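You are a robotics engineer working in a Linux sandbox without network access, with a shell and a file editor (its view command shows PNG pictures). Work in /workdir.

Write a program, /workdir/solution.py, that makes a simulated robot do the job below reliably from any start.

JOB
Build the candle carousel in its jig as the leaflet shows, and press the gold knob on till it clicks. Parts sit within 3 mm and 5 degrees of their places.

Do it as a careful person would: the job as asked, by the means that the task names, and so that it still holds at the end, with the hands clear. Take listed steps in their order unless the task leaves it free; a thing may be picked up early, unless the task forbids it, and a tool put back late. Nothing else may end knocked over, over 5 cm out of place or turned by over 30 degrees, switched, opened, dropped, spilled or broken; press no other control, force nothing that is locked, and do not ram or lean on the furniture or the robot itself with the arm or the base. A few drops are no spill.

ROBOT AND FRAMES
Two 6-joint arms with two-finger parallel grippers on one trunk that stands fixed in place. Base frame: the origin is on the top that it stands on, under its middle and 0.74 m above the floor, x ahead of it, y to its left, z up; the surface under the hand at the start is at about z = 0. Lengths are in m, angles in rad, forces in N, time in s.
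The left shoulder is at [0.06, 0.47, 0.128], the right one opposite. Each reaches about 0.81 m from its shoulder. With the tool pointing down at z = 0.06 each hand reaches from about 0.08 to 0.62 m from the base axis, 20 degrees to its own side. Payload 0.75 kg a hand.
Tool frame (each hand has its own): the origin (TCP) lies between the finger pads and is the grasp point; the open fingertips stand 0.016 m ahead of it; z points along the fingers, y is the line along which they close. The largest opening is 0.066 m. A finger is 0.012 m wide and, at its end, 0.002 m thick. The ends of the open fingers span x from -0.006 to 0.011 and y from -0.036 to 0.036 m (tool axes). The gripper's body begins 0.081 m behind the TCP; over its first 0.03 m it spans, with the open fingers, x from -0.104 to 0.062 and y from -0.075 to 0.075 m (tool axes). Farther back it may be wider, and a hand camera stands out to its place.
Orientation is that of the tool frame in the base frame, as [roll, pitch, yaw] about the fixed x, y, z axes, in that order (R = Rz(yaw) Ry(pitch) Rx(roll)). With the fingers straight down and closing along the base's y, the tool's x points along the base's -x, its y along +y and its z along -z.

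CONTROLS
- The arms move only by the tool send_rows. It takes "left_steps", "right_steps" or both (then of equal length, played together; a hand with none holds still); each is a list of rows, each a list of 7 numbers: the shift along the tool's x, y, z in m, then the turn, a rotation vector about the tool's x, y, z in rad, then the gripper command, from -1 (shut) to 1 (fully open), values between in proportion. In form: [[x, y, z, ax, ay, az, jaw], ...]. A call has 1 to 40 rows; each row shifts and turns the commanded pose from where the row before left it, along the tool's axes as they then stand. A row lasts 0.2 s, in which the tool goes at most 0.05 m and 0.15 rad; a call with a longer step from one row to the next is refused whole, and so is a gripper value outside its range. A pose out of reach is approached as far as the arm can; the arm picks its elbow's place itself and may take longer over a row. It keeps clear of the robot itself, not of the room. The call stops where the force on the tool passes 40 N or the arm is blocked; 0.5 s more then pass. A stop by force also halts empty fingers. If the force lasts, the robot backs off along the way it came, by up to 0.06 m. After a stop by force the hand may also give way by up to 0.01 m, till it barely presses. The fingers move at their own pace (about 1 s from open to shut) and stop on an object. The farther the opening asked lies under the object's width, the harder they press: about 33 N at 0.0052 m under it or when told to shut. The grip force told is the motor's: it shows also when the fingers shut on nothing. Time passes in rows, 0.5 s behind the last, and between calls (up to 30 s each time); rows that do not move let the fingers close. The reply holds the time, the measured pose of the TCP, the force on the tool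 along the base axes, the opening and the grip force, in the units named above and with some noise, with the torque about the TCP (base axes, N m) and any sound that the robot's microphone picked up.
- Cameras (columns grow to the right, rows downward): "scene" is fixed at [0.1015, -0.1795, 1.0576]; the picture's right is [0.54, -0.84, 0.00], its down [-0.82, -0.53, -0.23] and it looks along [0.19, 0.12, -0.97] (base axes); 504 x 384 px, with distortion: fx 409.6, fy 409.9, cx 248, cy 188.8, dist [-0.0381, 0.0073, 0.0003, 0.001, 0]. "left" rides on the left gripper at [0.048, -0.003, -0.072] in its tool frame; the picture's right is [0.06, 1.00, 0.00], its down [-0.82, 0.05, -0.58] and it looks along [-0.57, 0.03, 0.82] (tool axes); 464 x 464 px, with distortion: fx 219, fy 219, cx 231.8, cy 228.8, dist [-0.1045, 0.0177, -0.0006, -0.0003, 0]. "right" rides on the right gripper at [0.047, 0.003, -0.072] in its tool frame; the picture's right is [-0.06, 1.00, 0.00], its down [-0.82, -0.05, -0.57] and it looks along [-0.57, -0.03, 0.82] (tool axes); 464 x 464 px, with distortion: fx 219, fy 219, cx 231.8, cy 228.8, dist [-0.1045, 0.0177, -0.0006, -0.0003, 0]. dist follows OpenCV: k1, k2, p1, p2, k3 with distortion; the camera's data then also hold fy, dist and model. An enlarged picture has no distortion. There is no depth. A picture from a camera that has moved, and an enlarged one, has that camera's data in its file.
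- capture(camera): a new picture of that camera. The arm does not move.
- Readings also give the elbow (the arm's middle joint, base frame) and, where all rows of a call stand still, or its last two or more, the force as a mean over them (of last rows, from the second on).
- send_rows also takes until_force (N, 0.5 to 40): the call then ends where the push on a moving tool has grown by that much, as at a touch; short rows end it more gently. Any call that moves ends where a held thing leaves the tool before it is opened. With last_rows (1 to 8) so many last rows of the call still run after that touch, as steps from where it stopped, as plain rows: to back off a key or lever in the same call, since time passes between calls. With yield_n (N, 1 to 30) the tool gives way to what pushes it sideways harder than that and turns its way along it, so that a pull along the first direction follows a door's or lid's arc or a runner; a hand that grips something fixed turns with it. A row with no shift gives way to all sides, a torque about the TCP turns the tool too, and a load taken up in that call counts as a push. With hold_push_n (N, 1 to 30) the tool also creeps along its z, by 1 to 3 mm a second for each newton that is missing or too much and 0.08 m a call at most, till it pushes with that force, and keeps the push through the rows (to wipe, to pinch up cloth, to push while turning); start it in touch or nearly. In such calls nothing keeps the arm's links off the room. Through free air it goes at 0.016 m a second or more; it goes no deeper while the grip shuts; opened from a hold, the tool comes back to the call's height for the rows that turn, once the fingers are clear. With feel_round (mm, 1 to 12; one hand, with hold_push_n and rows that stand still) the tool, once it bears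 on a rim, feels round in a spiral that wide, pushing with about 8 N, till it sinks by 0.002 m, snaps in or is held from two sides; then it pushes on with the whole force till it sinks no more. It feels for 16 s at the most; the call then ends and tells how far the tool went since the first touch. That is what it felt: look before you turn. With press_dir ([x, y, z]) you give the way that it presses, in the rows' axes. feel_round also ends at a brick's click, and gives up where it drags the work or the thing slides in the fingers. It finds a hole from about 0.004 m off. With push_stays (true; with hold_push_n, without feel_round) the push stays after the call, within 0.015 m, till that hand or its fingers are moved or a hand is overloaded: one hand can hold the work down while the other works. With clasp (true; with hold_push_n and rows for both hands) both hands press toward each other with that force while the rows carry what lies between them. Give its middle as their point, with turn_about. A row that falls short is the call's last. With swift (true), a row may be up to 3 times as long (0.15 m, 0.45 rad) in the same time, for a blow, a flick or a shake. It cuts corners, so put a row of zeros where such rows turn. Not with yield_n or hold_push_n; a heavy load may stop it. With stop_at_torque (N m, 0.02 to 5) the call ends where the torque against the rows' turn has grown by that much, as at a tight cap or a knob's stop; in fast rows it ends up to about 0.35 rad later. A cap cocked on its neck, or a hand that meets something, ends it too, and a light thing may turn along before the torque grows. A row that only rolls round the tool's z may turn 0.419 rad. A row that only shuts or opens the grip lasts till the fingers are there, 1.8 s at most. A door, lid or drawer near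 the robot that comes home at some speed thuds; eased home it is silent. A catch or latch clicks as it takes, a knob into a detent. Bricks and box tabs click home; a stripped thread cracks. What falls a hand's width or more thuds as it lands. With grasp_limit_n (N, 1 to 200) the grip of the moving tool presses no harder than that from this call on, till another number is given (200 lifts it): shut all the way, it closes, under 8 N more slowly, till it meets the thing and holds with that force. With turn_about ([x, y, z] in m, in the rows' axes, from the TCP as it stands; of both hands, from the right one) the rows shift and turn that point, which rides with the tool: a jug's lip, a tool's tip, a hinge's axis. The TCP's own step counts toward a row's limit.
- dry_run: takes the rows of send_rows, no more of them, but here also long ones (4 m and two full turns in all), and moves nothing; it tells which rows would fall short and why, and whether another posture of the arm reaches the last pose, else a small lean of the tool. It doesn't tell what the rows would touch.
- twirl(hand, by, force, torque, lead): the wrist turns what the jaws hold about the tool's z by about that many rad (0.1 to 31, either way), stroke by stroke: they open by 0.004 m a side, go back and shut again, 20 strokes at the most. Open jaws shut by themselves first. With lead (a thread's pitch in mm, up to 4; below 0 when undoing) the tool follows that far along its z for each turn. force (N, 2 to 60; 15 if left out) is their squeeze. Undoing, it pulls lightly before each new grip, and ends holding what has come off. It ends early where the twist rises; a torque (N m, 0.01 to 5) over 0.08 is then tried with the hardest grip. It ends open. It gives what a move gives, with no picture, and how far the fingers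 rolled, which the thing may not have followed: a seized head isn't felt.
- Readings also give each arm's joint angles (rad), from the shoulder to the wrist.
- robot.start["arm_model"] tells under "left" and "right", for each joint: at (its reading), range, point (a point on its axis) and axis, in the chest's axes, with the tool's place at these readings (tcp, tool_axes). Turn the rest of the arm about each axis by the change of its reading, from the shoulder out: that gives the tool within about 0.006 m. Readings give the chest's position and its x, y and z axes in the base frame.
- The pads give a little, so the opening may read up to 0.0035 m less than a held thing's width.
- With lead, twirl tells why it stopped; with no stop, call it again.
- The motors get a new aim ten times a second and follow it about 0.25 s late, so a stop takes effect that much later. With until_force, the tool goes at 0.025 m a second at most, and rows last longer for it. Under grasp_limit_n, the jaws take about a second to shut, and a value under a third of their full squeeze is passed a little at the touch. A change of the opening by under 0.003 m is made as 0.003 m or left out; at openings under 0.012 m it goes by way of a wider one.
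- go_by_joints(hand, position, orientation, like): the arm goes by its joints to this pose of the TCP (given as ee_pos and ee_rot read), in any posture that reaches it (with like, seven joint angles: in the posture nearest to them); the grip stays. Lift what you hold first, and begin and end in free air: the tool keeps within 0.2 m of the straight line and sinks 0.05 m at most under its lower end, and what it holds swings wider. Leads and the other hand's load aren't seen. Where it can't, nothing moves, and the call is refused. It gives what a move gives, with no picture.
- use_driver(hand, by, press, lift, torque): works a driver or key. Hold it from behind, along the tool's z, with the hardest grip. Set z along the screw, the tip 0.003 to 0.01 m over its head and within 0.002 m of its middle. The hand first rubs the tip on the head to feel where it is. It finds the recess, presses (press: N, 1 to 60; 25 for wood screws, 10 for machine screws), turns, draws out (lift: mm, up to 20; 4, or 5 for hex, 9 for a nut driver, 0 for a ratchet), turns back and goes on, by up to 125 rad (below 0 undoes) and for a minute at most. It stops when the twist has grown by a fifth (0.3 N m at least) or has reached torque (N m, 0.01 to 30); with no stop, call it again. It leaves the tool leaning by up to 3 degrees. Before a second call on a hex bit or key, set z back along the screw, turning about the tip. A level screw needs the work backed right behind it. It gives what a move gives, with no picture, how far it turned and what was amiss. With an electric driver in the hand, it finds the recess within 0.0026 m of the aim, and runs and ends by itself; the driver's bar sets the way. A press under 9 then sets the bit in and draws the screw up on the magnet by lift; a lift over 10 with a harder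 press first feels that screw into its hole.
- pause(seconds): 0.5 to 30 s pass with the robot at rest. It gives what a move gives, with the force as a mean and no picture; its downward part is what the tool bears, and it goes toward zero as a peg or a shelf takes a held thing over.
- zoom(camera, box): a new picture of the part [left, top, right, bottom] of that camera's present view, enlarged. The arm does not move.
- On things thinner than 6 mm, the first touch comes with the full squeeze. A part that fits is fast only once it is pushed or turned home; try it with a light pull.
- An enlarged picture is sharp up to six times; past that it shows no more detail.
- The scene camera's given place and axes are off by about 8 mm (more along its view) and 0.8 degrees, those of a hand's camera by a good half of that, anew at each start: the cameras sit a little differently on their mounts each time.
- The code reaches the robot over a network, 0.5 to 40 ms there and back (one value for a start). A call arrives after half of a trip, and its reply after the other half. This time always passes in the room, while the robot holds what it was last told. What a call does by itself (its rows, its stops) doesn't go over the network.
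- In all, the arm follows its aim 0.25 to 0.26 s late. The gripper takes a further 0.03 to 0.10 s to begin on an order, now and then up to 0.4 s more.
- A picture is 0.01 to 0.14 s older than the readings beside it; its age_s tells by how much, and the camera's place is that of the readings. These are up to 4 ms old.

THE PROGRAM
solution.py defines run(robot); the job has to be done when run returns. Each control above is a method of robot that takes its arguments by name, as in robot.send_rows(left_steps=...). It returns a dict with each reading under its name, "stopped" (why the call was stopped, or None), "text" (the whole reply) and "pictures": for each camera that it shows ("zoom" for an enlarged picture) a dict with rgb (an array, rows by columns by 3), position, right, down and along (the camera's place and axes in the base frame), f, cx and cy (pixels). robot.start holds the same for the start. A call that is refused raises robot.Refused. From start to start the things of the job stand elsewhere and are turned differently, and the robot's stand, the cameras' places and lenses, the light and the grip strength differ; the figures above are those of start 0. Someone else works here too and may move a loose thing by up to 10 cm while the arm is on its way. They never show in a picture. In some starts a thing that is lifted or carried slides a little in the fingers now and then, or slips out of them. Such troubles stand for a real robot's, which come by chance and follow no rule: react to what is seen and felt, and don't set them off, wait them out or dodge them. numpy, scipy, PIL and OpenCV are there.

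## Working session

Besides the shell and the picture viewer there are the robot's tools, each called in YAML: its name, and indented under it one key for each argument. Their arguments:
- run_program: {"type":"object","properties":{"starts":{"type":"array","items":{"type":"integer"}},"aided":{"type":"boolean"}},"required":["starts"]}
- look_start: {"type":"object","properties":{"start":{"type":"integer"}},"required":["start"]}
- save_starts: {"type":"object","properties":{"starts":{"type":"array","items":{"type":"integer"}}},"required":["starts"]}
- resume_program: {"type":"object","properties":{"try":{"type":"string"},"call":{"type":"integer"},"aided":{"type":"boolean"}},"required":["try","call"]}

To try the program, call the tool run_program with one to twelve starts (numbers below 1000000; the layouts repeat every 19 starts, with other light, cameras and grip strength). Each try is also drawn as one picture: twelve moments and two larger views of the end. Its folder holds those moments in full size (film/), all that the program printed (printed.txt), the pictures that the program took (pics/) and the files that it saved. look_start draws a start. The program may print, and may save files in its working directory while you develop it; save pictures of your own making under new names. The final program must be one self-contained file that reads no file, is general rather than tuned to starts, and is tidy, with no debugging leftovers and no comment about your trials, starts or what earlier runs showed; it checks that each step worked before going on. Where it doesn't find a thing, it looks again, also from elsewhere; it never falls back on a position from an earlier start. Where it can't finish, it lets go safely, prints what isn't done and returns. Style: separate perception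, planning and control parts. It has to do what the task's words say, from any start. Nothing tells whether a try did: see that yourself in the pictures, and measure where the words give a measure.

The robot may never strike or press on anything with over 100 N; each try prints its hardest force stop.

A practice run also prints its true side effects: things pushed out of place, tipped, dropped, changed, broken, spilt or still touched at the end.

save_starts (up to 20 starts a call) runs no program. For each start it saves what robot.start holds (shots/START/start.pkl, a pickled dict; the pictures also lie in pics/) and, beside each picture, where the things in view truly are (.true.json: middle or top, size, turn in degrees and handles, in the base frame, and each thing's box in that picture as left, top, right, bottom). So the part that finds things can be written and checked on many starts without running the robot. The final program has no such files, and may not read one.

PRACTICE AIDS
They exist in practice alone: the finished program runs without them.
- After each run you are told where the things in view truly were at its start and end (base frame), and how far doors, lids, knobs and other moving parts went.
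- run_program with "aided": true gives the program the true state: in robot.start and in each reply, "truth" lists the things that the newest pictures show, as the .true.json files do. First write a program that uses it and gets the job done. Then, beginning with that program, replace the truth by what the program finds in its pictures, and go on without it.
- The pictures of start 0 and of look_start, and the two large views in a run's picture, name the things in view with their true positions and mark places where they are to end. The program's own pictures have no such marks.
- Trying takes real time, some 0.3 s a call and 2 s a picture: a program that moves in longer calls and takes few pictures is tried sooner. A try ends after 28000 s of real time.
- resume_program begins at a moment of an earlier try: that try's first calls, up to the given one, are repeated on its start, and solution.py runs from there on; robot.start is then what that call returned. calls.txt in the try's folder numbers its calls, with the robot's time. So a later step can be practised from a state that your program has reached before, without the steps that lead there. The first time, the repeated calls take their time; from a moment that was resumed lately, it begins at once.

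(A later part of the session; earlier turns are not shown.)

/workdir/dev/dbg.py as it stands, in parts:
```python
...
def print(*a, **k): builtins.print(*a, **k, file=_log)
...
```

View /workdir/runs/039_start90/film.png

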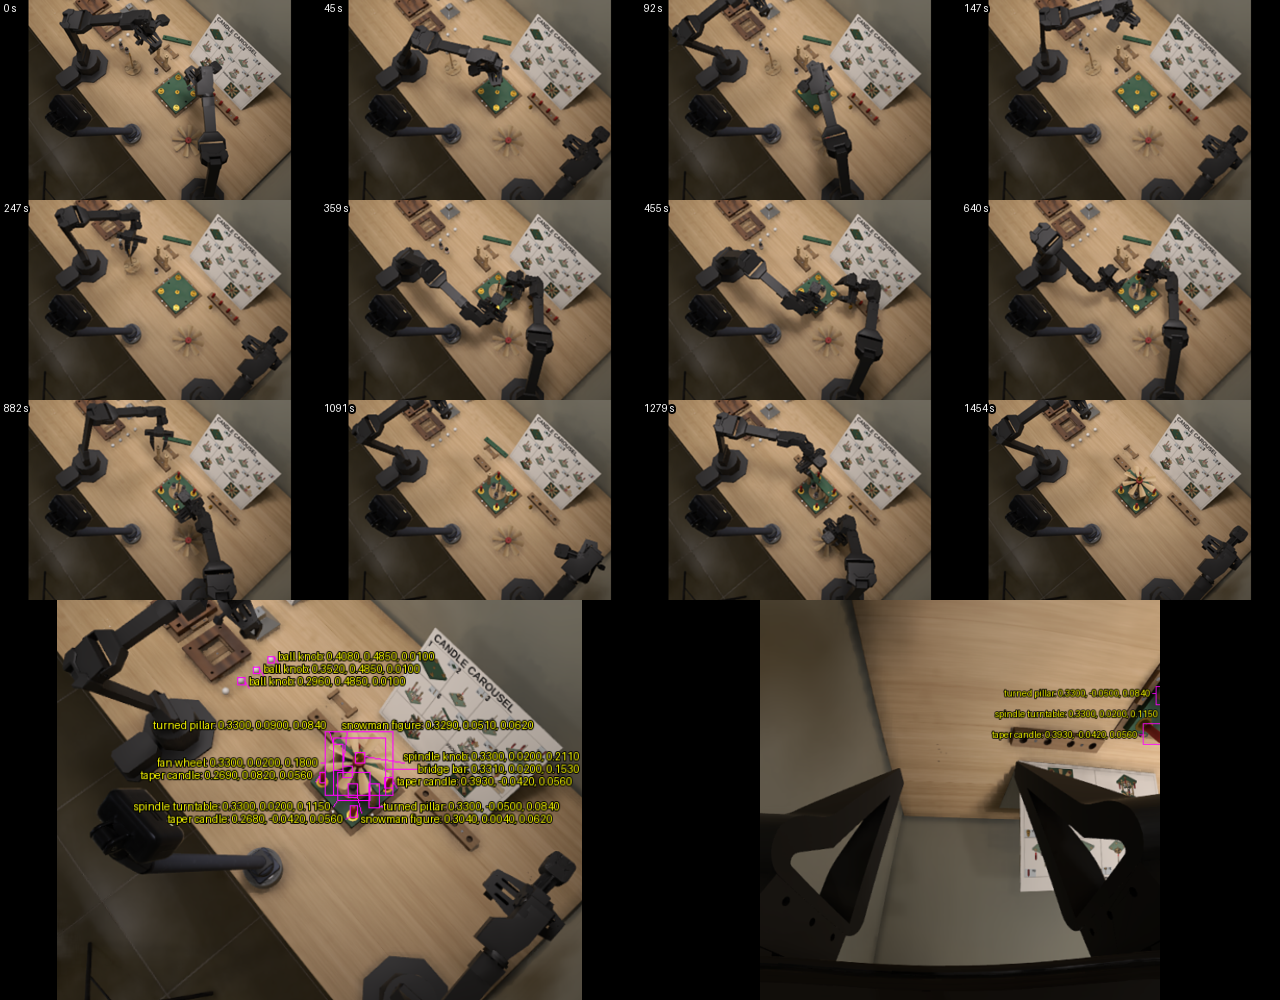

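run_program:
  starts: [92,93,94,95,96,97]

```text
start 92: the program ran to its end; ended at 1239 s after 970 calls; force stops 0; side effects: none; picture: runs/040_start92/film.png
truly, at the start (base frame, m): spindle turntable middle [0.088, 0.195, 0.089], turned 165.0 degrees; snowman figure middle [0.099, 0.314, 0.028], turned 3.0 degrees; snowman figure middle [0.325, 0.268, 0.028], turned 159.0 degrees; snowman figure middle [0.462, 0.016, 0.028], turned -97.0 degrees; taper candle middle [0.46, -0.122, 0.038], turned -90.0 degrees; taper candle middle [0.46, -0.177, 0.038], turned -90.0 degrees; taper candle middle [0.46, -0.232, 0.038], turned -90.0 degrees; taper candle middle [0.46, -0.287, 0.038], turned -90.0 degrees; turned pillar middle [0.385, 0.243, 0.082], turned -90.0 degrees; turned pillar middle [0.385, 0.177, 0.082], turned -90.0 degrees; bridge bar middle [0.533, 0.336, 0.006], turned -175.0 degrees; fan wheel middle [0.27, -0.229, 0.013], turned -159.0 degrees; spindle knob middle [0.522, -0.359, 0.018], turned 156.0 degrees; carousel base middle [0.33, 0.02, 0.024], turned -90.0 degrees; carousel leaflet middle [0.624, -0.037, 0.133], turned -97.0 degrees
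truly, at the end (base frame, m): spindle turntable middle [0.33, 0.02, 0.115], turned 112.0 degrees; snowman figure middle [0.306, 0.039, 0.062], turned 166.0 degrees; snowman figure middle [0.326, -0.011, 0.062], turned 126.0 degrees; snowman figure middle [0.359, 0.032, 0.062], turned -172.0 degrees; taper candle middle [0.391, 0.082, 0.056], turned 45.0 degrees; taper candle middle [0.392, -0.041, 0.056], turned -31.0 degrees; taper candle middle [0.268, 0.082, 0.056], turned 22.0 degrees; taper candle middle [0.268, -0.041, 0.056], turned 38.0 degrees; turned pillar middle [0.33, -0.05, 0.084], turned -31.0 degrees; turned pillar middle [0.33, 0.09, 0.084], turned -104.0 degrees; bridge bar middle [0.33, 0.02, 0.153], turned 90.0 degrees; fan wheel middle [0.33, 0.02, 0.18], turned -116.0 degrees; spindle knob middle [0.33, 0.02, 0.211], turned -103.0 degrees; ball knob middle [0.296, 0.485, 0.01], turned 0.0 degrees; ball knob middle [0.352, 0.485, 0.01], turned 0.0 degrees; ball knob middle [0.24, 0.485, 0.01], turned 0.0 degrees
The carousel is built and its knob pressed on.

start 93: the program ran to its end; ended at 1251 s after 992 calls; force stops 0; side effects: none; picture: runs/040_start93/film.png
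truly, at the start (base frame, m): spindle turntable middle [0.24, 0.224, 0.089], turned 59.0 degrees; snowman figure middle [0.341, 0.313, 0.028], turned 26.0 degrees; snowman figure middle [0.475, 0.065, 0.028], turned -61.0 degrees; snowman figure middle [0.285, 0.405, 0.028], turned -80.0 degrees; taper candle middle [0.46, -0.122, 0.038], turned -90.0 degrees; taper candle middle [0.46, -0.177, 0.038], turned -90.0 degrees; taper candle middle [0.46, -0.232, 0.038], turned -90.0 degrees; taper candle middle [0.46, -0.287, 0.038], turned -90.0 degrees; turned pillar middle [0.385, 0.243, 0.082], turned -90.0 degrees; turned pillar middle [0.385, 0.177, 0.082], turned -90.0 degrees; bridge bar middle [0.486, 0.278, 0.018], turned -122.0 degrees; fan wheel middle [0.19, -0.248, 0.013], turned 38.0 degrees; spindle knob middle [0.363, -0.217, 0.018], turned -167.0 degrees; carousel base middle [0.33, 0.02, 0.024], turned -90.0 degrees; carousel leaflet middle [0.631, -0.046, 0.133], turned -83.0 degrees; ball knob middle [0.296, 0.485, 0.01], turned 0.0 degrees
truly, at the end (base frame, m): spindle turntable middle [0.33, 0.02, 0.115], turned 129.0 degrees; snowman figure middle [0.354, 0.04, 0.062], turned 6.0 degrees; snowman figure middle [0.301, 0.031, 0.062], turned -147.0 degrees; snowman figure middle [0.335, -0.011, 0.062], turned -110.0 degrees; taper candle middle [0.268, -0.042, 0.056], turned -15.0 degrees; taper candle middle [0.268, 0.082, 0.056], turned -60.0 degrees; taper candle middle [0.392, -0.041, 0.056], turned -53.0 degrees; taper candle middle [0.392, 0.083, 0.056], turned -75.0 degrees; turned pillar middle [0.33, -0.05, 0.084], turned -29.0 degrees; turned pillar middle [0.33, 0.09, 0.084], turned -53.0 degrees; bridge bar middle [0.33,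 0.021, 0.153], turned -90.0 degrees; fan wheel middle [0.33, 0.02, 0.18], turned -80.0 degrees; spindle knob middle [0.33, 0.02, 0.211], turned 90.0 degrees; ball knob middle [0.296, 0.485, 0.01], turned 0.0 degrees; ball knob middle [0.352, 0.485, 0.01], turned 0.0 degrees; ball knob middle [0.24, 0.485, 0.01], turned 0.0 degrees
The carousel is built and its knob pressed on.

start 94: the program ran to its end; ended at 1419 s after 1104 calls; force stops 0; side effects: none; picture: runs/040_start94/film.png
truly, at the start (base frame, m): spindle turntable middle [0.19, 0.122, 0.089], turned -90.0 degrees; snowman figure middle [0.162, -0.126, 0.028], turned -138.0 degrees; snowman figure middle [0.272, 0.214, 0.028], turned 151.0 degrees; snowman figure middle [0.167, -0.06, 0.028], turned 91.0 degrees; taper candle middle [0.46, -0.272, 0.038], turned -90.0 degrees; taper candle middle [0.46, -0.327, 0.038], turned -90.0 degrees; taper candle middle [0.46, -0.382, 0.038], turned -90.0 degrees; taper candle middle [0.46, -0.437, 0.038], turned -90.0 degrees; turned pillar middle [0.385, 0.093, 0.082], turned -90.0 degrees; turned pillar middle [0.385, 0.027, 0.082], turned -90.0 degrees; bridge bar middle [0.498, -0.019, 0.013], turned 113.0 degrees; fan wheel middle [0.186, -0.333, 0.013], turned -176.0 degrees; spindle knob middle [0.526, -0.214, 0.018], turned 91.0 degrees; carousel base middle [0.33, -0.13, 0.024], turned -90.0 degrees; carousel leaflet middle [0.662, -0.126, 0.133], turned -88.0 degrees; ball knob middle [0.352, 0.335, 0.01], turned 0.0 degrees
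truly, at the end (base frame, m): spindle turntable middle [0.33, -0.13, 0.115], turned -107.0 degrees; snowman figure middle [0.337, -0.16, 0.062], turned 170.0 degrees; snowman figure middle [0.301, -0.121, 0.062], turned -69.0 degrees; snowman figure middle [0.353, -0.109, 0.062], turned 135.0 degrees; taper candle middle [0.392, -0.068, 0.056], turned 134.0 degrees; taper candle middle [0.268, -0.192, 0.056], turned 127.0 degrees; taper candle middle [0.268, -0.068, 0.056], turned -31.0 degrees; taper candle middle [0.392, -0.192, 0.056], turned 172.0 degrees; turned pillar middle [0.33, -0.06, 0.084], turned 180.0 degrees; turned pillar middle [0.33, -0.2, 0.084], turned 22.0 degrees; bridge bar middle [0.33, -0.13, 0.153], turned 90.0 degrees; fan wheel middle [0.33, -0.13, 0.18], turned 139.0 degrees; spindle knob middle [0.33, -0.13, 0.211], turned 85.0 degrees; square top frame middle [0.3, 0.46, 0.017], turned -90.0 degrees; ball knob middle [0.296, 0.335, 0.01], turned 0.0 degrees; ball knob middle [0.352, 0.335, 0.01], turned 0.0 degrees
The carousel is built and its knob pressed on.

start 95: the program ran to its end; ended at 1835 s after 1368 calls; force stops 0; side effects: none; picture: runs/040_start95/film.png
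truly, at the start (base frame, m): spindle turntable middle [0.285, 0.243, 0.089], turned -144.0 degrees; snowman figure middle [0.509, 0.026, 0.028], turned -11.0 degrees; snowman figure middle [0.475, -0.105, 0.028], turned -14.0 degrees; snowman figure middle [0.263, 0.069, 0.028], turned -56.0 degrees; taper candle middle [0.46, -0.272, 0.038], turned -90.0 degrees; taper candle middle [0.46, -0.327, 0.038], turned -90.0 degrees; taper candle middle [0.46, -0.382, 0.038], turned -90.0 degrees; taper candle middle [0.46, -0.437, 0.038], turned -90.0 degrees; turned pillar middle [0.385, 0.093, 0.082], turned -90.0 degrees; turned pillar middle [0.385, 0.027, 0.082], turned -90.0 degrees; bridge bar middle [0.448, 0.226, 0.006], turned 49.0 degrees; fan wheel middle [0.161, -0.322, 0.013], turned -86.0 degrees; spindle knob middle [0.154, -0.149, 0.018], turned 63.0 degrees; carousel base middle [0.33, -0.13, 0.024], turned -90.0 degrees; ball knob middle [0.352, 0.335, 0.01], turned 0.0 degrees; ball knob middle [0.296, 0.335, 0.01], turned 0.0 degrees
truly, at the end (base frame, m): spindle turntable middle [0.33, -0.129, 0.115], turned 90.0 degrees; snowman figure middle [0.315, -0.102, 0.062], turned 4.0 degrees; snowman figure middle [0.361, -0.13, 0.062], turned 21.0 degrees; snowman figure middle [0.315, -0.156, 0.062], turned 22.0 degrees; taper candle middle [0.392, -0.068, 0.056], turned 135.0 degrees; taper candle middle [0.392, -0.192, 0.056], turned 67.0 degrees; taper candle middle [0.268, -0.191, 0.056], turned -22.0 degrees; taper candle middle [0.268, -0.067, 0.056], turned -22.0 degrees; turned pillar middle [0.33, -0.059, 0.084], turned -180.0 degrees; turned pillar middle [0.33, -0.199, 0.084], turned 23.0 degrees; bridge bar middle [0.33, -0.129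, 0.153], turned 90.0 degrees; fan wheel middle [0.33, -0.129, 0.18], turned 31.0 degrees; spindle knob middle [0.33, -0.129, 0.211], turned 125.0 degrees; square top frame middle [0.3, 0.46, 0.017], turned -90.0 degrees; ball knob middle [0.352, 0.335, 0.01], turned 0.0 degrees; ball knob middle [0.296, 0.335, 0.01], turned 0.0 degrees
Mishap: the fan can't be made out in the fingers.
Mishap: the knob isn't where it was.
The carousel is built and its knob pressed on.

start 96: the program ran to its end; ended at 1526 s after 1131 calls; force stops 0; side effects: none; picture: runs/040_start96/film.png
truly, at the start (base frame, m): spindle turntable middle [0.348, 0.397, 0.089], turned 91.0 degrees; snowman figure middle [0.404, 0.3, 0.028], turned -46.0 degrees; snowman figure middle [0.151, 0.069, 0.028], turned -35.0 degrees; snowman figure middle [0.49, -0.071, 0.028], turned -41.0 degrees; taper candle middle [0.46, -0.122, 0.038], turned -90.0 degrees; taper candle middle [0.46, -0.177, 0.038], turned -90.0 degrees; taper candle middle [0.46, -0.232, 0.038], turned -90.0 degrees; turned pillar middle [0.385, 0.243, 0.082], turned -90.0 degrees; turned pillar middle [0.385, 0.177, 0.082], turned -90.0 degrees; bridge bar middle [0.132, 0.232, 0.006], turned -92.0 degrees; fan wheel middle [0.192, -0.249, 0.013], turned 151.0 degrees; spindle knob middle [0.537, -0.007, 0.018], turned 115.0 degrees; carousel base middle [0.33, 0.02, 0.024], turned -90.0 degrees; carousel leaflet middle [0.679, 0.02, 0.133], turned -90.0 degrees; ball knob middle [0.296, 0.485, 0.01], turned 0.0 degrees; ball knob middle [0.352, 0.485, 0.01], turned 0.0 degrees
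truly, at the end (base frame, m): spindle turntable middle [0.33, 0.02, 0.115], turned -38.0 degrees; snowman figure middle [0.311, -0.004, 0.062], turned 90.0 degrees; snowman figure middle [0.361, 0.015, 0.062], turned -42.0 degrees; snowman figure middle [0.319, 0.049, 0.062], turned -66.0 degrees; taper candle middle [0.392, 0.082, 0.056], turned 46.0 degrees; taper candle middle [0.268, 0.082, 0.056], turned 16.0 degrees; taper candle middle [0.392, -0.042, 0.056], turned 68.0 degrees; taper candle middle [0.268, -0.042, 0.056], turned 166.0 degrees; turned pillar middle [0.33, 0.09, 0.084], turned 180.0 degrees; turned pillar middle [0.33, -0.05, 0.084], turned -142.0 degrees; bridge bar middle [0.33, 0.02, 0.153], turned -90.0 degrees; fan wheel middle [0.33, 0.02, 0.18], turned 31.0 degrees; spindle knob middle [0.33, 0.02, 0.211], turned 70.0 degrees; ball knob middle [0.352, 0.485, 0.01], turned 0.0 degrees; ball knob middle [0.296, 0.485, 0.01], turned 0.0 degrees; ball knob middle [0.408, 0.485, 0.01], turned 0.0 degrees
Mishap: the knob isn't where it was.
The carousel is built and its knob pressed on.

start 97: the program ran to its end; ended at 1196 s after 978 calls; force stops 0; side effects: none; picture: runs/040_start97/film.png
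truly, at the start (base frame, m): spindle turntable middle [0.124, -0.016, 0.089], turned 31.0 degrees; snowman figure middle [0.282, 0.163, 0.028], turned 33.0 degrees; snowman figure middle [0.318, 0.252, 0.028], turned 74.0 degrees; snowman figure middle [0.182, 0.156, 0.028], turned 19.0 degrees; taper candle middle [0.46, -0.172, 0.038], turned -90.0 degrees; taper candle middle [0.46, -0.227, 0.038], turned -90.0 degrees; taper candle middle [0.46, -0.282, 0.038], turned -90.0 degrees; taper candle middle [0.46, -0.337, 0.038], turned -90.0 degrees; turned pillar middle [0.385, 0.193, 0.082], turned -90.0 degrees; turned pillar middle [0.385, 0.127, 0.082], turned -90.0 degrees; bridge bar middle [0.515, 0.222, 0.006], turned 115.0 degrees; fan wheel middle [0.283, -0.298, 0.013], turned -136.0 degrees; spindle knob middle [0.527, 0.003, 0.018], turned -47.0 degrees; carousel base middle [0.33, -0.03, 0.024], turned -90.0 degrees; ball knob middle [0.296, 0.435, 0.01], turned 0.0 degrees; ball knob middle [0.352, 0.435, 0.01], turned 0.0 degrees
truly, at the end (base frame, m): spindle turntable middle [0.33, -0.03, 0.115], turned -60.0 degrees; snowman figure middle [0.303, -0.046, 0.062], turned -11.0 degrees; snowman figure middle [0.356, -0.046, 0.062], turned 81.0 degrees; snowman figure middle [0.33, 0.001, 0.062], turned 115.0 degrees; taper candle middle [0.392, -0.092, 0.056], turned -82.0 degrees; taper candle middle [0.268, 0.032, 0.056], turned 172.0 degrees; taper candle middle [0.268, -0.093, 0.056], turned -136.0 degrees; taper candle middle [0.392, 0.032, 0.056], turned -52.0 degrees; turned pillar middle [0.33, 0.04, 0.084], turned 14.0 degrees; turned pillar middle [0.33, -0.1, 0.084], turned 30.0 degrees; bridge bar middle [0.33, -0.03, 0.153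], turned 90.0 degrees; fan wheel middle [0.33, -0.03, 0.18], turned -151.0 degrees; spindle knob middle [0.33, -0.03, 0.211], turned -51.0 degrees; ball knob middle [0.352, 0.435, 0.01], turned 0.0 degrees; ball knob middle [0.296, 0.435, 0.01], turned 0.0 degrees; ball knob middle [0.408, 0.435, 0.01], turned 0.0 degrees
The carousel is built and its knob pressed on.
```

```bash
cd /workdir; for d in runs/038_*; do grep -v "  fit " $d/log.txt | awk '/^watch/{w=$0} /> press/{print substr(w,1,60); p=1; next} p&&/^watch/{print "   after:", substr($0,1,60); p=0}'; done; ls runs/040_start95/pics | wc -l; ls runs/040_start95/pics | sed -n '1,6p'; ls runs/040_start95/film; cmp solution.py runs/040_start95/solution.py && echo same
python3 - <<'E'
import re
for d in ('039_start86','039_start90','040_start95','040_start96'):
    L=[l.split() for l in open(f'runs/{d}/calls.txt')]
    print(d,'grasps at',[f'{l[0]}@{float(l[1]):.0f}' for l in L if l[3]=='go_by_joints'][4:])
E
```

```text
watch 0.65 d=0.6 (array([1.28, 1.98]), 'lean 1.1') w=18.9 fz
   after: watch 0.67 d=1.1 (array([0.29, 0.57]), 'lean 0.2') w=18.9 fz
watch 0.73 d=0.2 (array([1.85, 1.57]), 'lean 0.4') w=18.9 fz
   after: watch 0.73 d=1.2 (array([1.56, 0.64]), 'lean 0.3') w=18.9 fz
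watch 0.68 d=0.5 (array([2.38, 1.7 ]), 'lean 0.2') w=19.0 fz
   after: watch 0.65 d=1.4 (array([0.9 , 0.39]), 'lean 0.8') w=19.0 fz
watch 0.66 d=0.9 (array([0.81, 1.62]), 'lean 0.5') w=18.9 fz
   after: watch 0.69 d=0.7 (array([0.98, 0.62]), 'lean 0.1') w=18.9 fz
watch 0.66 d=0.6 (array([3.53, 1.74]), 'lean 0.1') w=18.9 fz
   after: watch 0.70 d=1.0 (array([0.88, 0.55]), 'lean 0.8') w=18.9 fz
watch 0.63 d=0.3 (array([2.91, 2.34]), 'lean 0.4') w=18.7 fz
   after: watch 0.62 d=0.5 (array([0.52, 0.91]), 'lean 0.6') w=18.7 fz
1708
000_left.json
000_left.png
000_right.json
000_right.png
000_scene.json
000_scene.png
00_0s.png
01_38s.png
02_102s.png
03_158s.png
04_253s.png
05_428s.png
06_613s.png
07_940s.png
08_1106s.png
09_1294s.png
10_1610s.png
11_1835s.png
same
039_start86 grasps at ['239@368', '386@595', '440@666', '506@751', '573@830', '628@897', '697@964', '752@1032', '817@1105', '962@1212', '1012@1265']
039_start90 grasps at ['215@379', '277@475', '334@596', '395@660', '461@737', '524@801', '580@873', '638@952', '692@1009', '715@1036', '792@1153', '938@1270', '1005@1354']
040_start95 grasps at ['216@368', '267@444', '337@594', '417@699', '509@807', '623@952', '688@1030', '753@1107', '819@1188', '1014@1358', '1126@1528', '1202@1611', '1289@1750']
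040_start96 grasps at ['289@523', '341@597', '394@667', '461@751', '526@833', '598@921', '653@985', '708@1053', '766@1112', '911@1214', '968@1284', '1049@1419']
```

View /workdir/runs/040_start95/film.png

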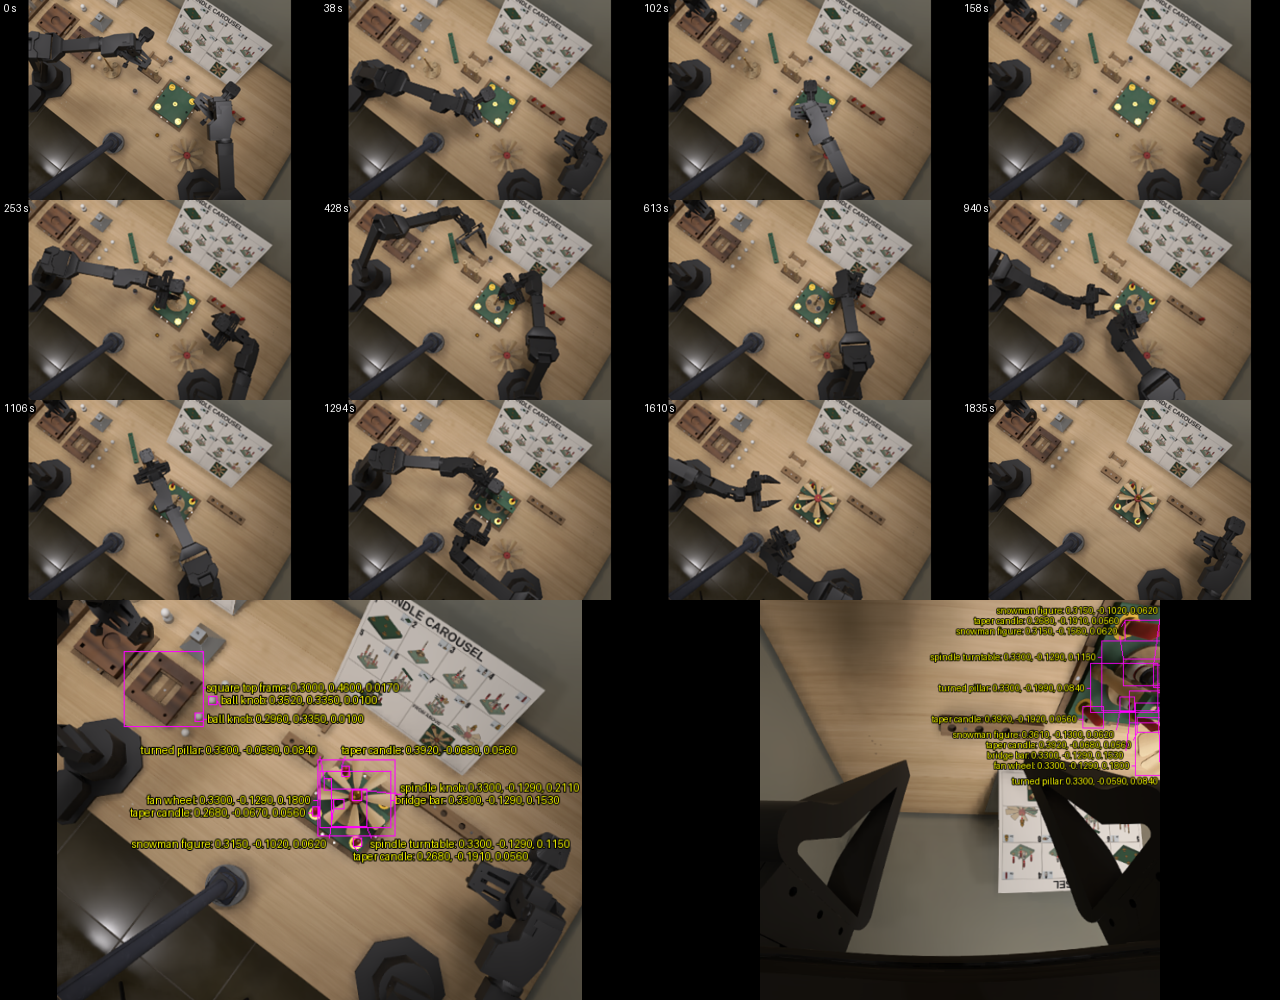

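```bash
cd /workdir; ls runs/040_start95/pics | grep png | sed -n '4,9p;$p'; python3 - <<'E'
import glob,cv2,numpy as np,os
def row(d,a,b,n=7):
    L=[l.split() for l in open(f'runs/{d}/calls.txt')]
    shots=[l for l in L if l[3] in('capture','zoom')]
    files=sorted(glob.glob(f'runs/{d}/pics/*.png'),key=lambda f:int(os.path.basename(f).split('_')[0]))[3:]
    assert len(files)==len(shots),(len(files),len(shots))
    pick=[(l,f) for l,f in zip(shots,files) if a<=int(l[0])<=b and l[3]=='capture']
    print(d,[l[0] for l,f in pick])
    pick=pick[:n]; ims=[]
    for l,f in pick:
        im=cv2.resize(cv2.imread(f),(220,220)); cv2.putText(im,f'{d[-2:]}:{l[0]} {os.path.basename(f).split("_")[1][0]}',(3,15),0,.5,(0,255,255),1); ims.append(im)
    return np.hstack(ims+[np.zeros((220,220,3),np.uint8)]*(n-len(ims)))
cv2.imwrite('out/mishaps.png',np.vstack([row('039_start90',692,735),row('039_start90',724,800),row('040_start95',1014,1060),row('040_start95',1202,1225),row('040_start96',968,990)]))
E
```

```text
008_left.png
011_left.png
014_left.png
015_zoom.png
016_zoom.png
019_left.png
999_left.png
039_start90 ['693', '696', '700', '706', '719', '724', '729', '734']
039_start90 ['724', '729', '734', '739', '744', '749', '755', '760', '765', '770', '775', '780', '786', '793', '796', '800']
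040_start95 ['1015', '1018', '1022', '1028', '1030', '1035', '1037', '1053', '1058']
040_start95 ['1203', '1206', '1210', '1217', '1222']
040_start96 ['969', '975', '980', '985', '990']
```

View /workdir/out/mishaps.png

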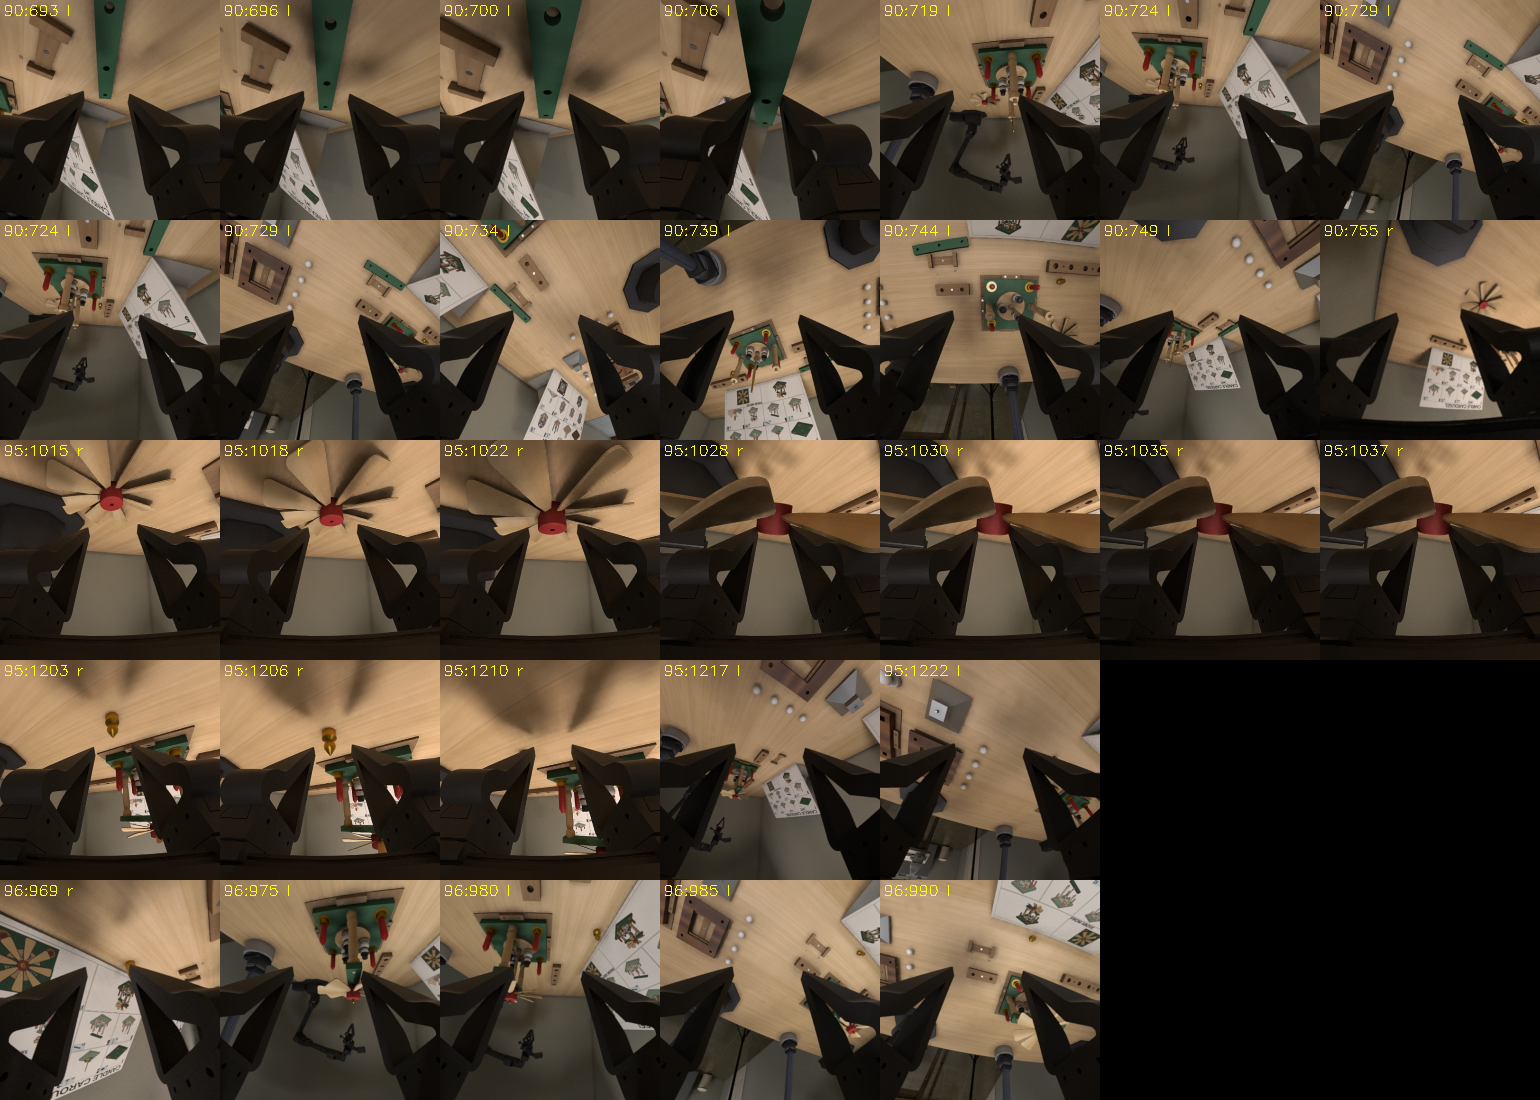

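run_program:
  starts: [98,99,100,101,102,103]

```text
start 98: the program ran to its end; ended at 1542 s after 1142 calls; force stops 0; side effects: none; picture: runs/041_start98/film.png
truly, at the start (base frame, m): spindle turntable middle [0.498, 0.001, 0.089], turned -57.0 degrees; snowman figure middle [0.371, 0.423, 0.028], turned -50.0 degrees; snowman figure middle [0.362, 0.365, 0.028], turned -26.0 degrees; snowman figure middle [0.076, 0.143, 0.028], turned 106.0 degrees; taper candle middle [0.46, -0.122, 0.038], turned -90.0 degrees; taper candle middle [0.46, -0.177, 0.038], turned -90.0 degrees; taper candle middle [0.46, -0.232, 0.038], turned -90.0 degrees; taper candle middle [0.46, -0.287, 0.038], turned -90.0 degrees; turned pillar middle [0.385, 0.243, 0.082], turned -90.0 degrees; turned pillar middle [0.385, 0.177, 0.082], turned -90.0 degrees; bridge bar middle [0.513, 0.259, 0.006], turned -88.0 degrees; fan wheel middle [0.173, -0.187, 0.013], turned 158.0 degrees; spindle knob middle [0.526, -0.346, 0.018], turned -73.0 degrees; carousel base middle [0.33, 0.02, 0.024], turned -90.0 degrees; carousel leaflet middle [0.679, 0.02, 0.133], turned -90.0 degrees
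truly, at the end (base frame, m): spindle turntable middle [0.33, 0.021, 0.115], turned -47.0 degrees; snowman figure middle [0.323, 0.051, 0.062], turned 118.0 degrees; snowman figure middle [0.307, 0.0, 0.062], turned -48.0 degrees; snowman figure middle [0.359, 0.011, 0.062], turned 116.0 degrees; taper candle middle [0.392, 0.083, 0.056], turned 45.0 degrees; taper candle middle [0.268, -0.042, 0.056], turned 1.0 degrees; taper candle middle [0.392, -0.041, 0.056], turned -150.0 degrees; taper candle middle [0.267, 0.082, 0.056], turned 173.0 degrees; turned pillar middle [0.33, -0.05, 0.084], turned -30.0 degrees; turned pillar middle [0.33, 0.09, 0.084], turned -53.0 degrees; bridge bar middle [0.33, 0.021, 0.153], turned -90.0 degrees; fan wheel middle [0.33, 0.021, 0.18], turned 179.0 degrees; spindle knob middle [0.33, 0.021, 0.211], turned -139.0 degrees; ball knob middle [0.296, 0.485, 0.01], turned 0.0 degrees; ball knob middle [0.352, 0.485, 0.01], turned 0.0 degrees; ball knob middle [0.24, 0.485, 0.01], turned 0.0 degrees
Mishap: the bar isn't where it was.
The carousel is built and its knob pressed on.

start 99: the program ran to its end; ended at 1502 s after 1092 calls; force stops 0; side effects: none; picture: runs/041_start99/film.png
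truly, at the start (base frame, m): spindle turntable middle [0.111, -0.172, 0.089], turned -161.0 degrees; snowman figure middle [0.263, 0.14, 0.028], turned -45.0 degrees; snowman figure middle [0.295, 0.089, 0.028], turned -119.0 degrees; snowman figure middle [0.089, -0.064, 0.028], turned 42.0 degrees; taper candle middle [0.46, -0.322, 0.038], turned -90.0 degrees; taper candle middle [0.46, -0.377, 0.038], turned -90.0 degrees; taper candle middle [0.46, -0.432, 0.038], turned -90.0 degrees; taper candle middle [0.46, -0.487, 0.038], turned -90.0 degrees; turned pillar middle [0.385, 0.043, 0.082], turned -90.0 degrees; turned pillar middle [0.385, -0.023, 0.082], turned -90.0 degrees; bridge bar middle [0.506, -0.155, 0.006], turned -64.0 degrees; fan wheel middle [0.298, -0.491, 0.013], turned -100.0 degrees; spindle knob middle [0.197, -0.27, 0.018], turned 63.0 degrees; tin roof middle [0.465, 0.41, 0.035], turned -90.0 degrees; square top frame middle [0.3, 0.41, 0.017], turned -90.0 degrees; lantern base middle [0.32, 0.61, 0.015], turned -90.0 degrees
truly, at the end (base frame, m): spindle turntable middle [0.33, -0.181, 0.115], turned 100.0 degrees; snowman figure middle [0.32, -0.21, 0.062], turned 21.0 degrees; snowman figure middle [0.36, -0.175, 0.062], turned -6.0 degrees; snowman figure middle [0.31, -0.157, 0.062], turned 162.0 degrees; taper candle middle [0.268, -0.243, 0.056], turned -45.0 degrees; taper candle middle [0.392, -0.119, 0.056], turned 159.0 degrees; taper candle middle [0.268, -0.119, 0.056], turned -30.0 degrees; taper candle middle [0.392, -0.243, 0.056], turned 180.0 degrees; turned pillar middle [0.33, -0.111, 0.084], turned -81.0 degrees; turned pillar middle [0.33, -0.251, 0.084], turned 23.0 degrees; bridge bar middle [0.33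, -0.18, 0.153], turned -90.0 degrees; fan wheel middle [0.33, -0.181, 0.18], turned 78.0 degrees; spindle knob middle [0.33, -0.181, 0.211], turned 171.0 degrees; square top frame middle [0.3, 0.41, 0.017], turned -90.0 degrees; tin roof middle [0.465, 0.41, 0.035], turned -90.0 degrees; ball knob middle [0.296, 0.285, 0.01], turned 0.0 degrees
The carousel is built and its knob pressed on.

start 100: the program ran to its end; ended at 1278 s after 1021 calls; force stops 0; side effects: none; picture: runs/041_start100/film.png
truly, at the start (base frame, m): spindle turntable middle [0.127, 0.152, 0.089], turned 92.0 degrees; snowman figure middle [0.325, 0.197, 0.028], turned 121.0 degrees; snowman figure middle [0.459, 0.303, 0.028], turned 57.0 degrees; snowman figure middle [0.486, -0.053, 0.028], turned -96.0 degrees; taper candle middle [0.46, -0.122, 0.038], turned -90.0 degrees; taper candle middle [0.46, -0.177, 0.038], turned -90.0 degrees; taper candle middle [0.46, -0.232, 0.038], turned -90.0 degrees; taper candle middle [0.46, -0.287, 0.038], turned -90.0 degrees; turned pillar middle [0.385, 0.243, 0.082], turned -90.0 degrees; turned pillar middle [0.385, 0.177, 0.082], turned -90.0 degrees; bridge bar middle [0.337, 0.375, 0.006], turned 159.0 degrees; fan wheel middle [0.169, -0.207, 0.013], turned 118.0 degrees; spindle knob middle [0.484, 0.158, 0.018], turned 111.0 degrees; carousel base middle [0.33, 0.02, 0.024], turned -90.0 degrees; carousel leaflet middle [0.643, -0.044, 0.133], turned -90.0 degrees; ball knob middle [0.296, 0.485, 0.01], turned 0.0 degrees
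truly, at the end (base frame, m): spindle turntable middle [0.33, 0.02, 0.115], turned 27.0 degrees; snowman figure middle [0.344, -0.008, 0.062], turned -178.0 degrees; snowman figure middle [0.299, 0.022, 0.062], turned 154.0 degrees; snowman figure middle [0.347, 0.046, 0.062], turned -170.0 degrees; taper candle middle [0.392, 0.082, 0.056], turned 45.0 degrees; taper candle middle [0.268, -0.042, 0.056], turned -60.0 degrees; taper candle middle [0.392, -0.042, 0.056], turned 61.0 degrees; taper candle middle [0.268, 0.082, 0.056], turned 30.0 degrees; turned pillar middle [0.33, 0.09, 0.084], turned -178.0 degrees; turned pillar middle [0.33, -0.05, 0.084], turned -142.0 degrees; bridge bar middle [0.33, 0.02, 0.153], turned 90.0 degrees; fan wheel middle [0.33, 0.02, 0.18], turned -134.0 degrees; spindle knob middle [0.33, 0.02, 0.211], turned 130.0 degrees; ball knob middle [0.352, 0.485, 0.01], turned 0.0 degrees; ball knob middle [0.296, 0.485, 0.01], turned 0.0 degrees; ball knob middle [0.408, 0.485, 0.01], turned 0.0 degrees
The carousel is built and its knob pressed on.

start 101: the program ran to its end; ended at 1306 s after 964 calls; force stops 0; side effects: none; picture: runs/041_start101/film.png
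truly, at the start (base frame, m): spindle turntable middle [0.218, 0.183, 0.089], turned 5.0 degrees; snowman figure middle [0.51, 0.243, 0.028], turned 35.0 degrees; snowman figure middle [0.122, -0.061, 0.028], turned 167.0 degrees; snowman figure middle [0.539, 0.125, 0.028], turned -121.0 degrees; taper candle middle [0.46, -0.172, 0.038], turned -90.0 degrees; taper candle middle [0.46, -0.227, 0.038], turned -90.0 degrees; taper candle middle [0.46, -0.282, 0.038], turned -90.0 degrees; taper candle middle [0.46, -0.337, 0.038], turned -90.0 degrees; turned pillar middle [0.385, 0.193, 0.082], turned -90.0 degrees; turned pillar middle [0.385, 0.127, 0.082], turned -90.0 degrees; bridge bar middle [0.442, 0.333, 0.006], turned -151.0 degrees; fan wheel middle [0.238, -0.267, 0.013], turned 38.0 degrees; spindle knob middle [0.503, -0.077, 0.018], turned -145.0 degrees; carousel base middle [0.33, -0.03, 0.024], turned -90.0 degrees; ball knob middle [0.296, 0.435, 0.01], turned 0.0 degrees; ball knob middle [0.352, 0.435, 0.01], turned 0.0 degrees
truly, at the end (base frame, m): spindle turntable middle [0.33, -0.03, 0.115], turned -27.0 degrees; snowman figure middle [0.316, -0.057, 0.062], turned 160.0 degrees; snowman figure middle [0.361, -0.028, 0.062], turned 142.0 degrees; snowman figure middle [0.313, -0.004, 0.062], turned -97.0 degrees; taper candle middle [0.268, -0.092, 0.056], turned -68.0 degrees; taper candle middle [0.392, -0.092, 0.056], turned -8.0 degrees; taper candle middle [0.268, 0.032, 0.056], turned 31.0 degrees; taper candle middle [0.392, 0.032, 0.056], turned -37.0 degrees; turned pillar middle [0.33, 0.04, 0.084], turned 15.0 degrees; turned pillar middle [0.33, -0.1, 0.084], turned 30.0 degrees; bridge bar middle [0.33, -0.03, 0.153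], turned 90.0 degrees; fan wheel middle [0.329, -0.03, 0.18], turned 161.0 degrees; spindle knob middle [0.33, -0.03, 0.211], turned -165.0 degrees; ball knob middle [0.352, 0.435, 0.01], turned 0.0 degrees; ball knob middle [0.296, 0.435, 0.01], turned 0.0 degrees; ball knob middle [0.408, 0.435, 0.01], turned 0.0 degrees
The carousel is built and its knob pressed on.

start 102: the program ran to its end; ended at 1275 s after 1029 calls; force stops 0; side effects: none; picture: runs/041_start102/film.png
truly, at the start (base frame, m): spindle turntable middle [0.39, 0.247, 0.089], turned -72.0 degrees; snowman figure middle [0.133, -0.037, 0.028], turned 124.0 degrees; snowman figure middle [0.173, -0.107, 0.028], turned -123.0 degrees; snowman figure middle [0.206, 0.266, 0.028], turned 128.0 degrees; taper candle middle [0.46, -0.222, 0.038], turned -90.0 degrees; taper candle middle [0.46, -0.277, 0.038], turned -90.0 degrees; taper candle middle [0.46, -0.332, 0.038], turned -90.0 degrees; taper candle middle [0.46, -0.387, 0.038], turned -90.0 degrees; turned pillar middle [0.385, 0.143, 0.082], turned -90.0 degrees; turned pillar middle [0.385, 0.077, 0.082], turned -90.0 degrees; bridge bar middle [0.522, 0.139, 0.006], turned 99.0 degrees; fan wheel middle [0.249, -0.355, 0.013], turned -28.0 degrees; spindle knob middle [0.477, -0.126, 0.018], turned 62.0 degrees; carousel base middle [0.33, -0.08, 0.024], turned -90.0 degrees; ball knob middle [0.296, 0.385, 0.01], turned 0.0 degrees; ball knob middle [0.352, 0.385, 0.01], turned 0.0 degrees
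truly, at the end (base frame, m): spindle turntable middle [0.33, -0.08, 0.115], turned -10.0 degrees; snowman figure middle [0.359, -0.07, 0.062], turned 179.0 degrees; snowman figure middle [0.324, -0.11, 0.062], turned -29.0 degrees; snowman figure middle [0.306, -0.06, 0.062], turned 53.0 degrees; taper candle middle [0.267, -0.141, 0.056], turned -60.0 degrees; taper candle middle [0.391, -0.142, 0.056], turned 68.0 degrees; taper candle middle [0.268, -0.017, 0.056], turned 38.0 degrees; taper candle middle [0.391, -0.018, 0.056], turned -31.0 degrees; turned pillar middle [0.33, -0.01, 0.084], turned -112.0 degrees; turned pillar middle [0.33, -0.15, 0.084], turned -119.0 degrees; bridge bar middle [0.329, -0.08, 0.153], turned 90.0 degrees; fan wheel middle [0.33, -0.08, 0.18], turned 112.0 degrees; spindle knob middle [0.33, -0.08, 0.211], turned 7.0 degrees; square top frame middle [0.3, 0.51, 0.017], turned -90.0 degrees; ball knob middle [0.296, 0.385, 0.01], turned 0.0 degrees; ball knob middle [0.352, 0.385, 0.01], turned 0.0 degrees
The carousel is built and its knob pressed on.

start 103: the program ran to its end; ended at 1447 s after 1084 calls; force stops 0; side effects: none; picture: runs/041_start103/film.png
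truly, at the start (base frame, m): spindle turntable middle [0.123, 0.229, 0.089], turned -110.0 degrees; snowman figure middle [0.165, -0.013, 0.028], turned -41.0 degrees; snowman figure middle [0.481, 0.012, 0.028], turned 162.0 degrees; snowman figure middle [0.117, 0.102, 0.028], turned 17.0 degrees; taper candle middle [0.46, -0.122, 0.038], turned -90.0 degrees; taper candle middle [0.46, -0.177, 0.038], turned -90.0 degrees; taper candle middle [0.46, -0.232, 0.038], turned -90.0 degrees; taper candle middle [0.46, -0.287, 0.038], turned -90.0 degrees; turned pillar middle [0.385, 0.243, 0.082], turned -90.0 degrees; turned pillar middle [0.385, 0.177, 0.082], turned -90.0 degrees; bridge bar middle [0.301, 0.326, 0.006], turned -98.0 degrees; fan wheel middle [0.27, -0.218, 0.013], turned -73.0 degrees; spindle knob middle [0.401, -0.332, 0.018], turned 10.0 degrees; carousel base middle [0.33, 0.02, 0.024], turned -90.0 degrees; carousel leaflet middle [0.675, 0.019, 0.133], turned -89.0 degrees; ball knob middle [0.352, 0.485, 0.01], turned 0.0 degrees
truly, at the end (base frame, m): spindle turntable middle [0.33, 0.02, 0.115], turned 25.0 degrees; snowman figure middle [0.299, 0.023, 0.062], turned 174.0 degrees; snowman figure middle [0.348, 0.045, 0.062], turned 98.0 degrees; snowman figure middle [0.343, -0.008, 0.062], turned -8.0 degrees; taper candle middle [0.392, 0.082, 0.056], turned 44.0 degrees; taper candle middle [0.268, -0.043, 0.056], turned -35.0 degrees; taper candle middle [0.268, 0.082, 0.056], turned 23.0 degrees; taper candle middle [0.392, -0.042, 0.056], turned 75.0 degrees; turned pillar middle [0.33, -0.05, 0.084], turned 29.0 degrees; turned pillar middle [0.33, 0.09, 0.084], turned -56.0 degrees; bridge bar middle [0.33, 0.02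, 0.153], turned 90.0 degrees; fan wheel middle [0.33, 0.02, 0.18], turned -102.0 degrees; spindle knob middle [0.33, 0.02, 0.211], turned 107.0 degrees; ball knob middle [0.352, 0.485, 0.01], turned 0.0 degrees; ball knob middle [0.296, 0.485, 0.01], turned 0.0 degrees; ball knob middle [0.408, 0.485, 0.01], turned 0.0 degrees
The carousel is built and its knob pressed on.
```

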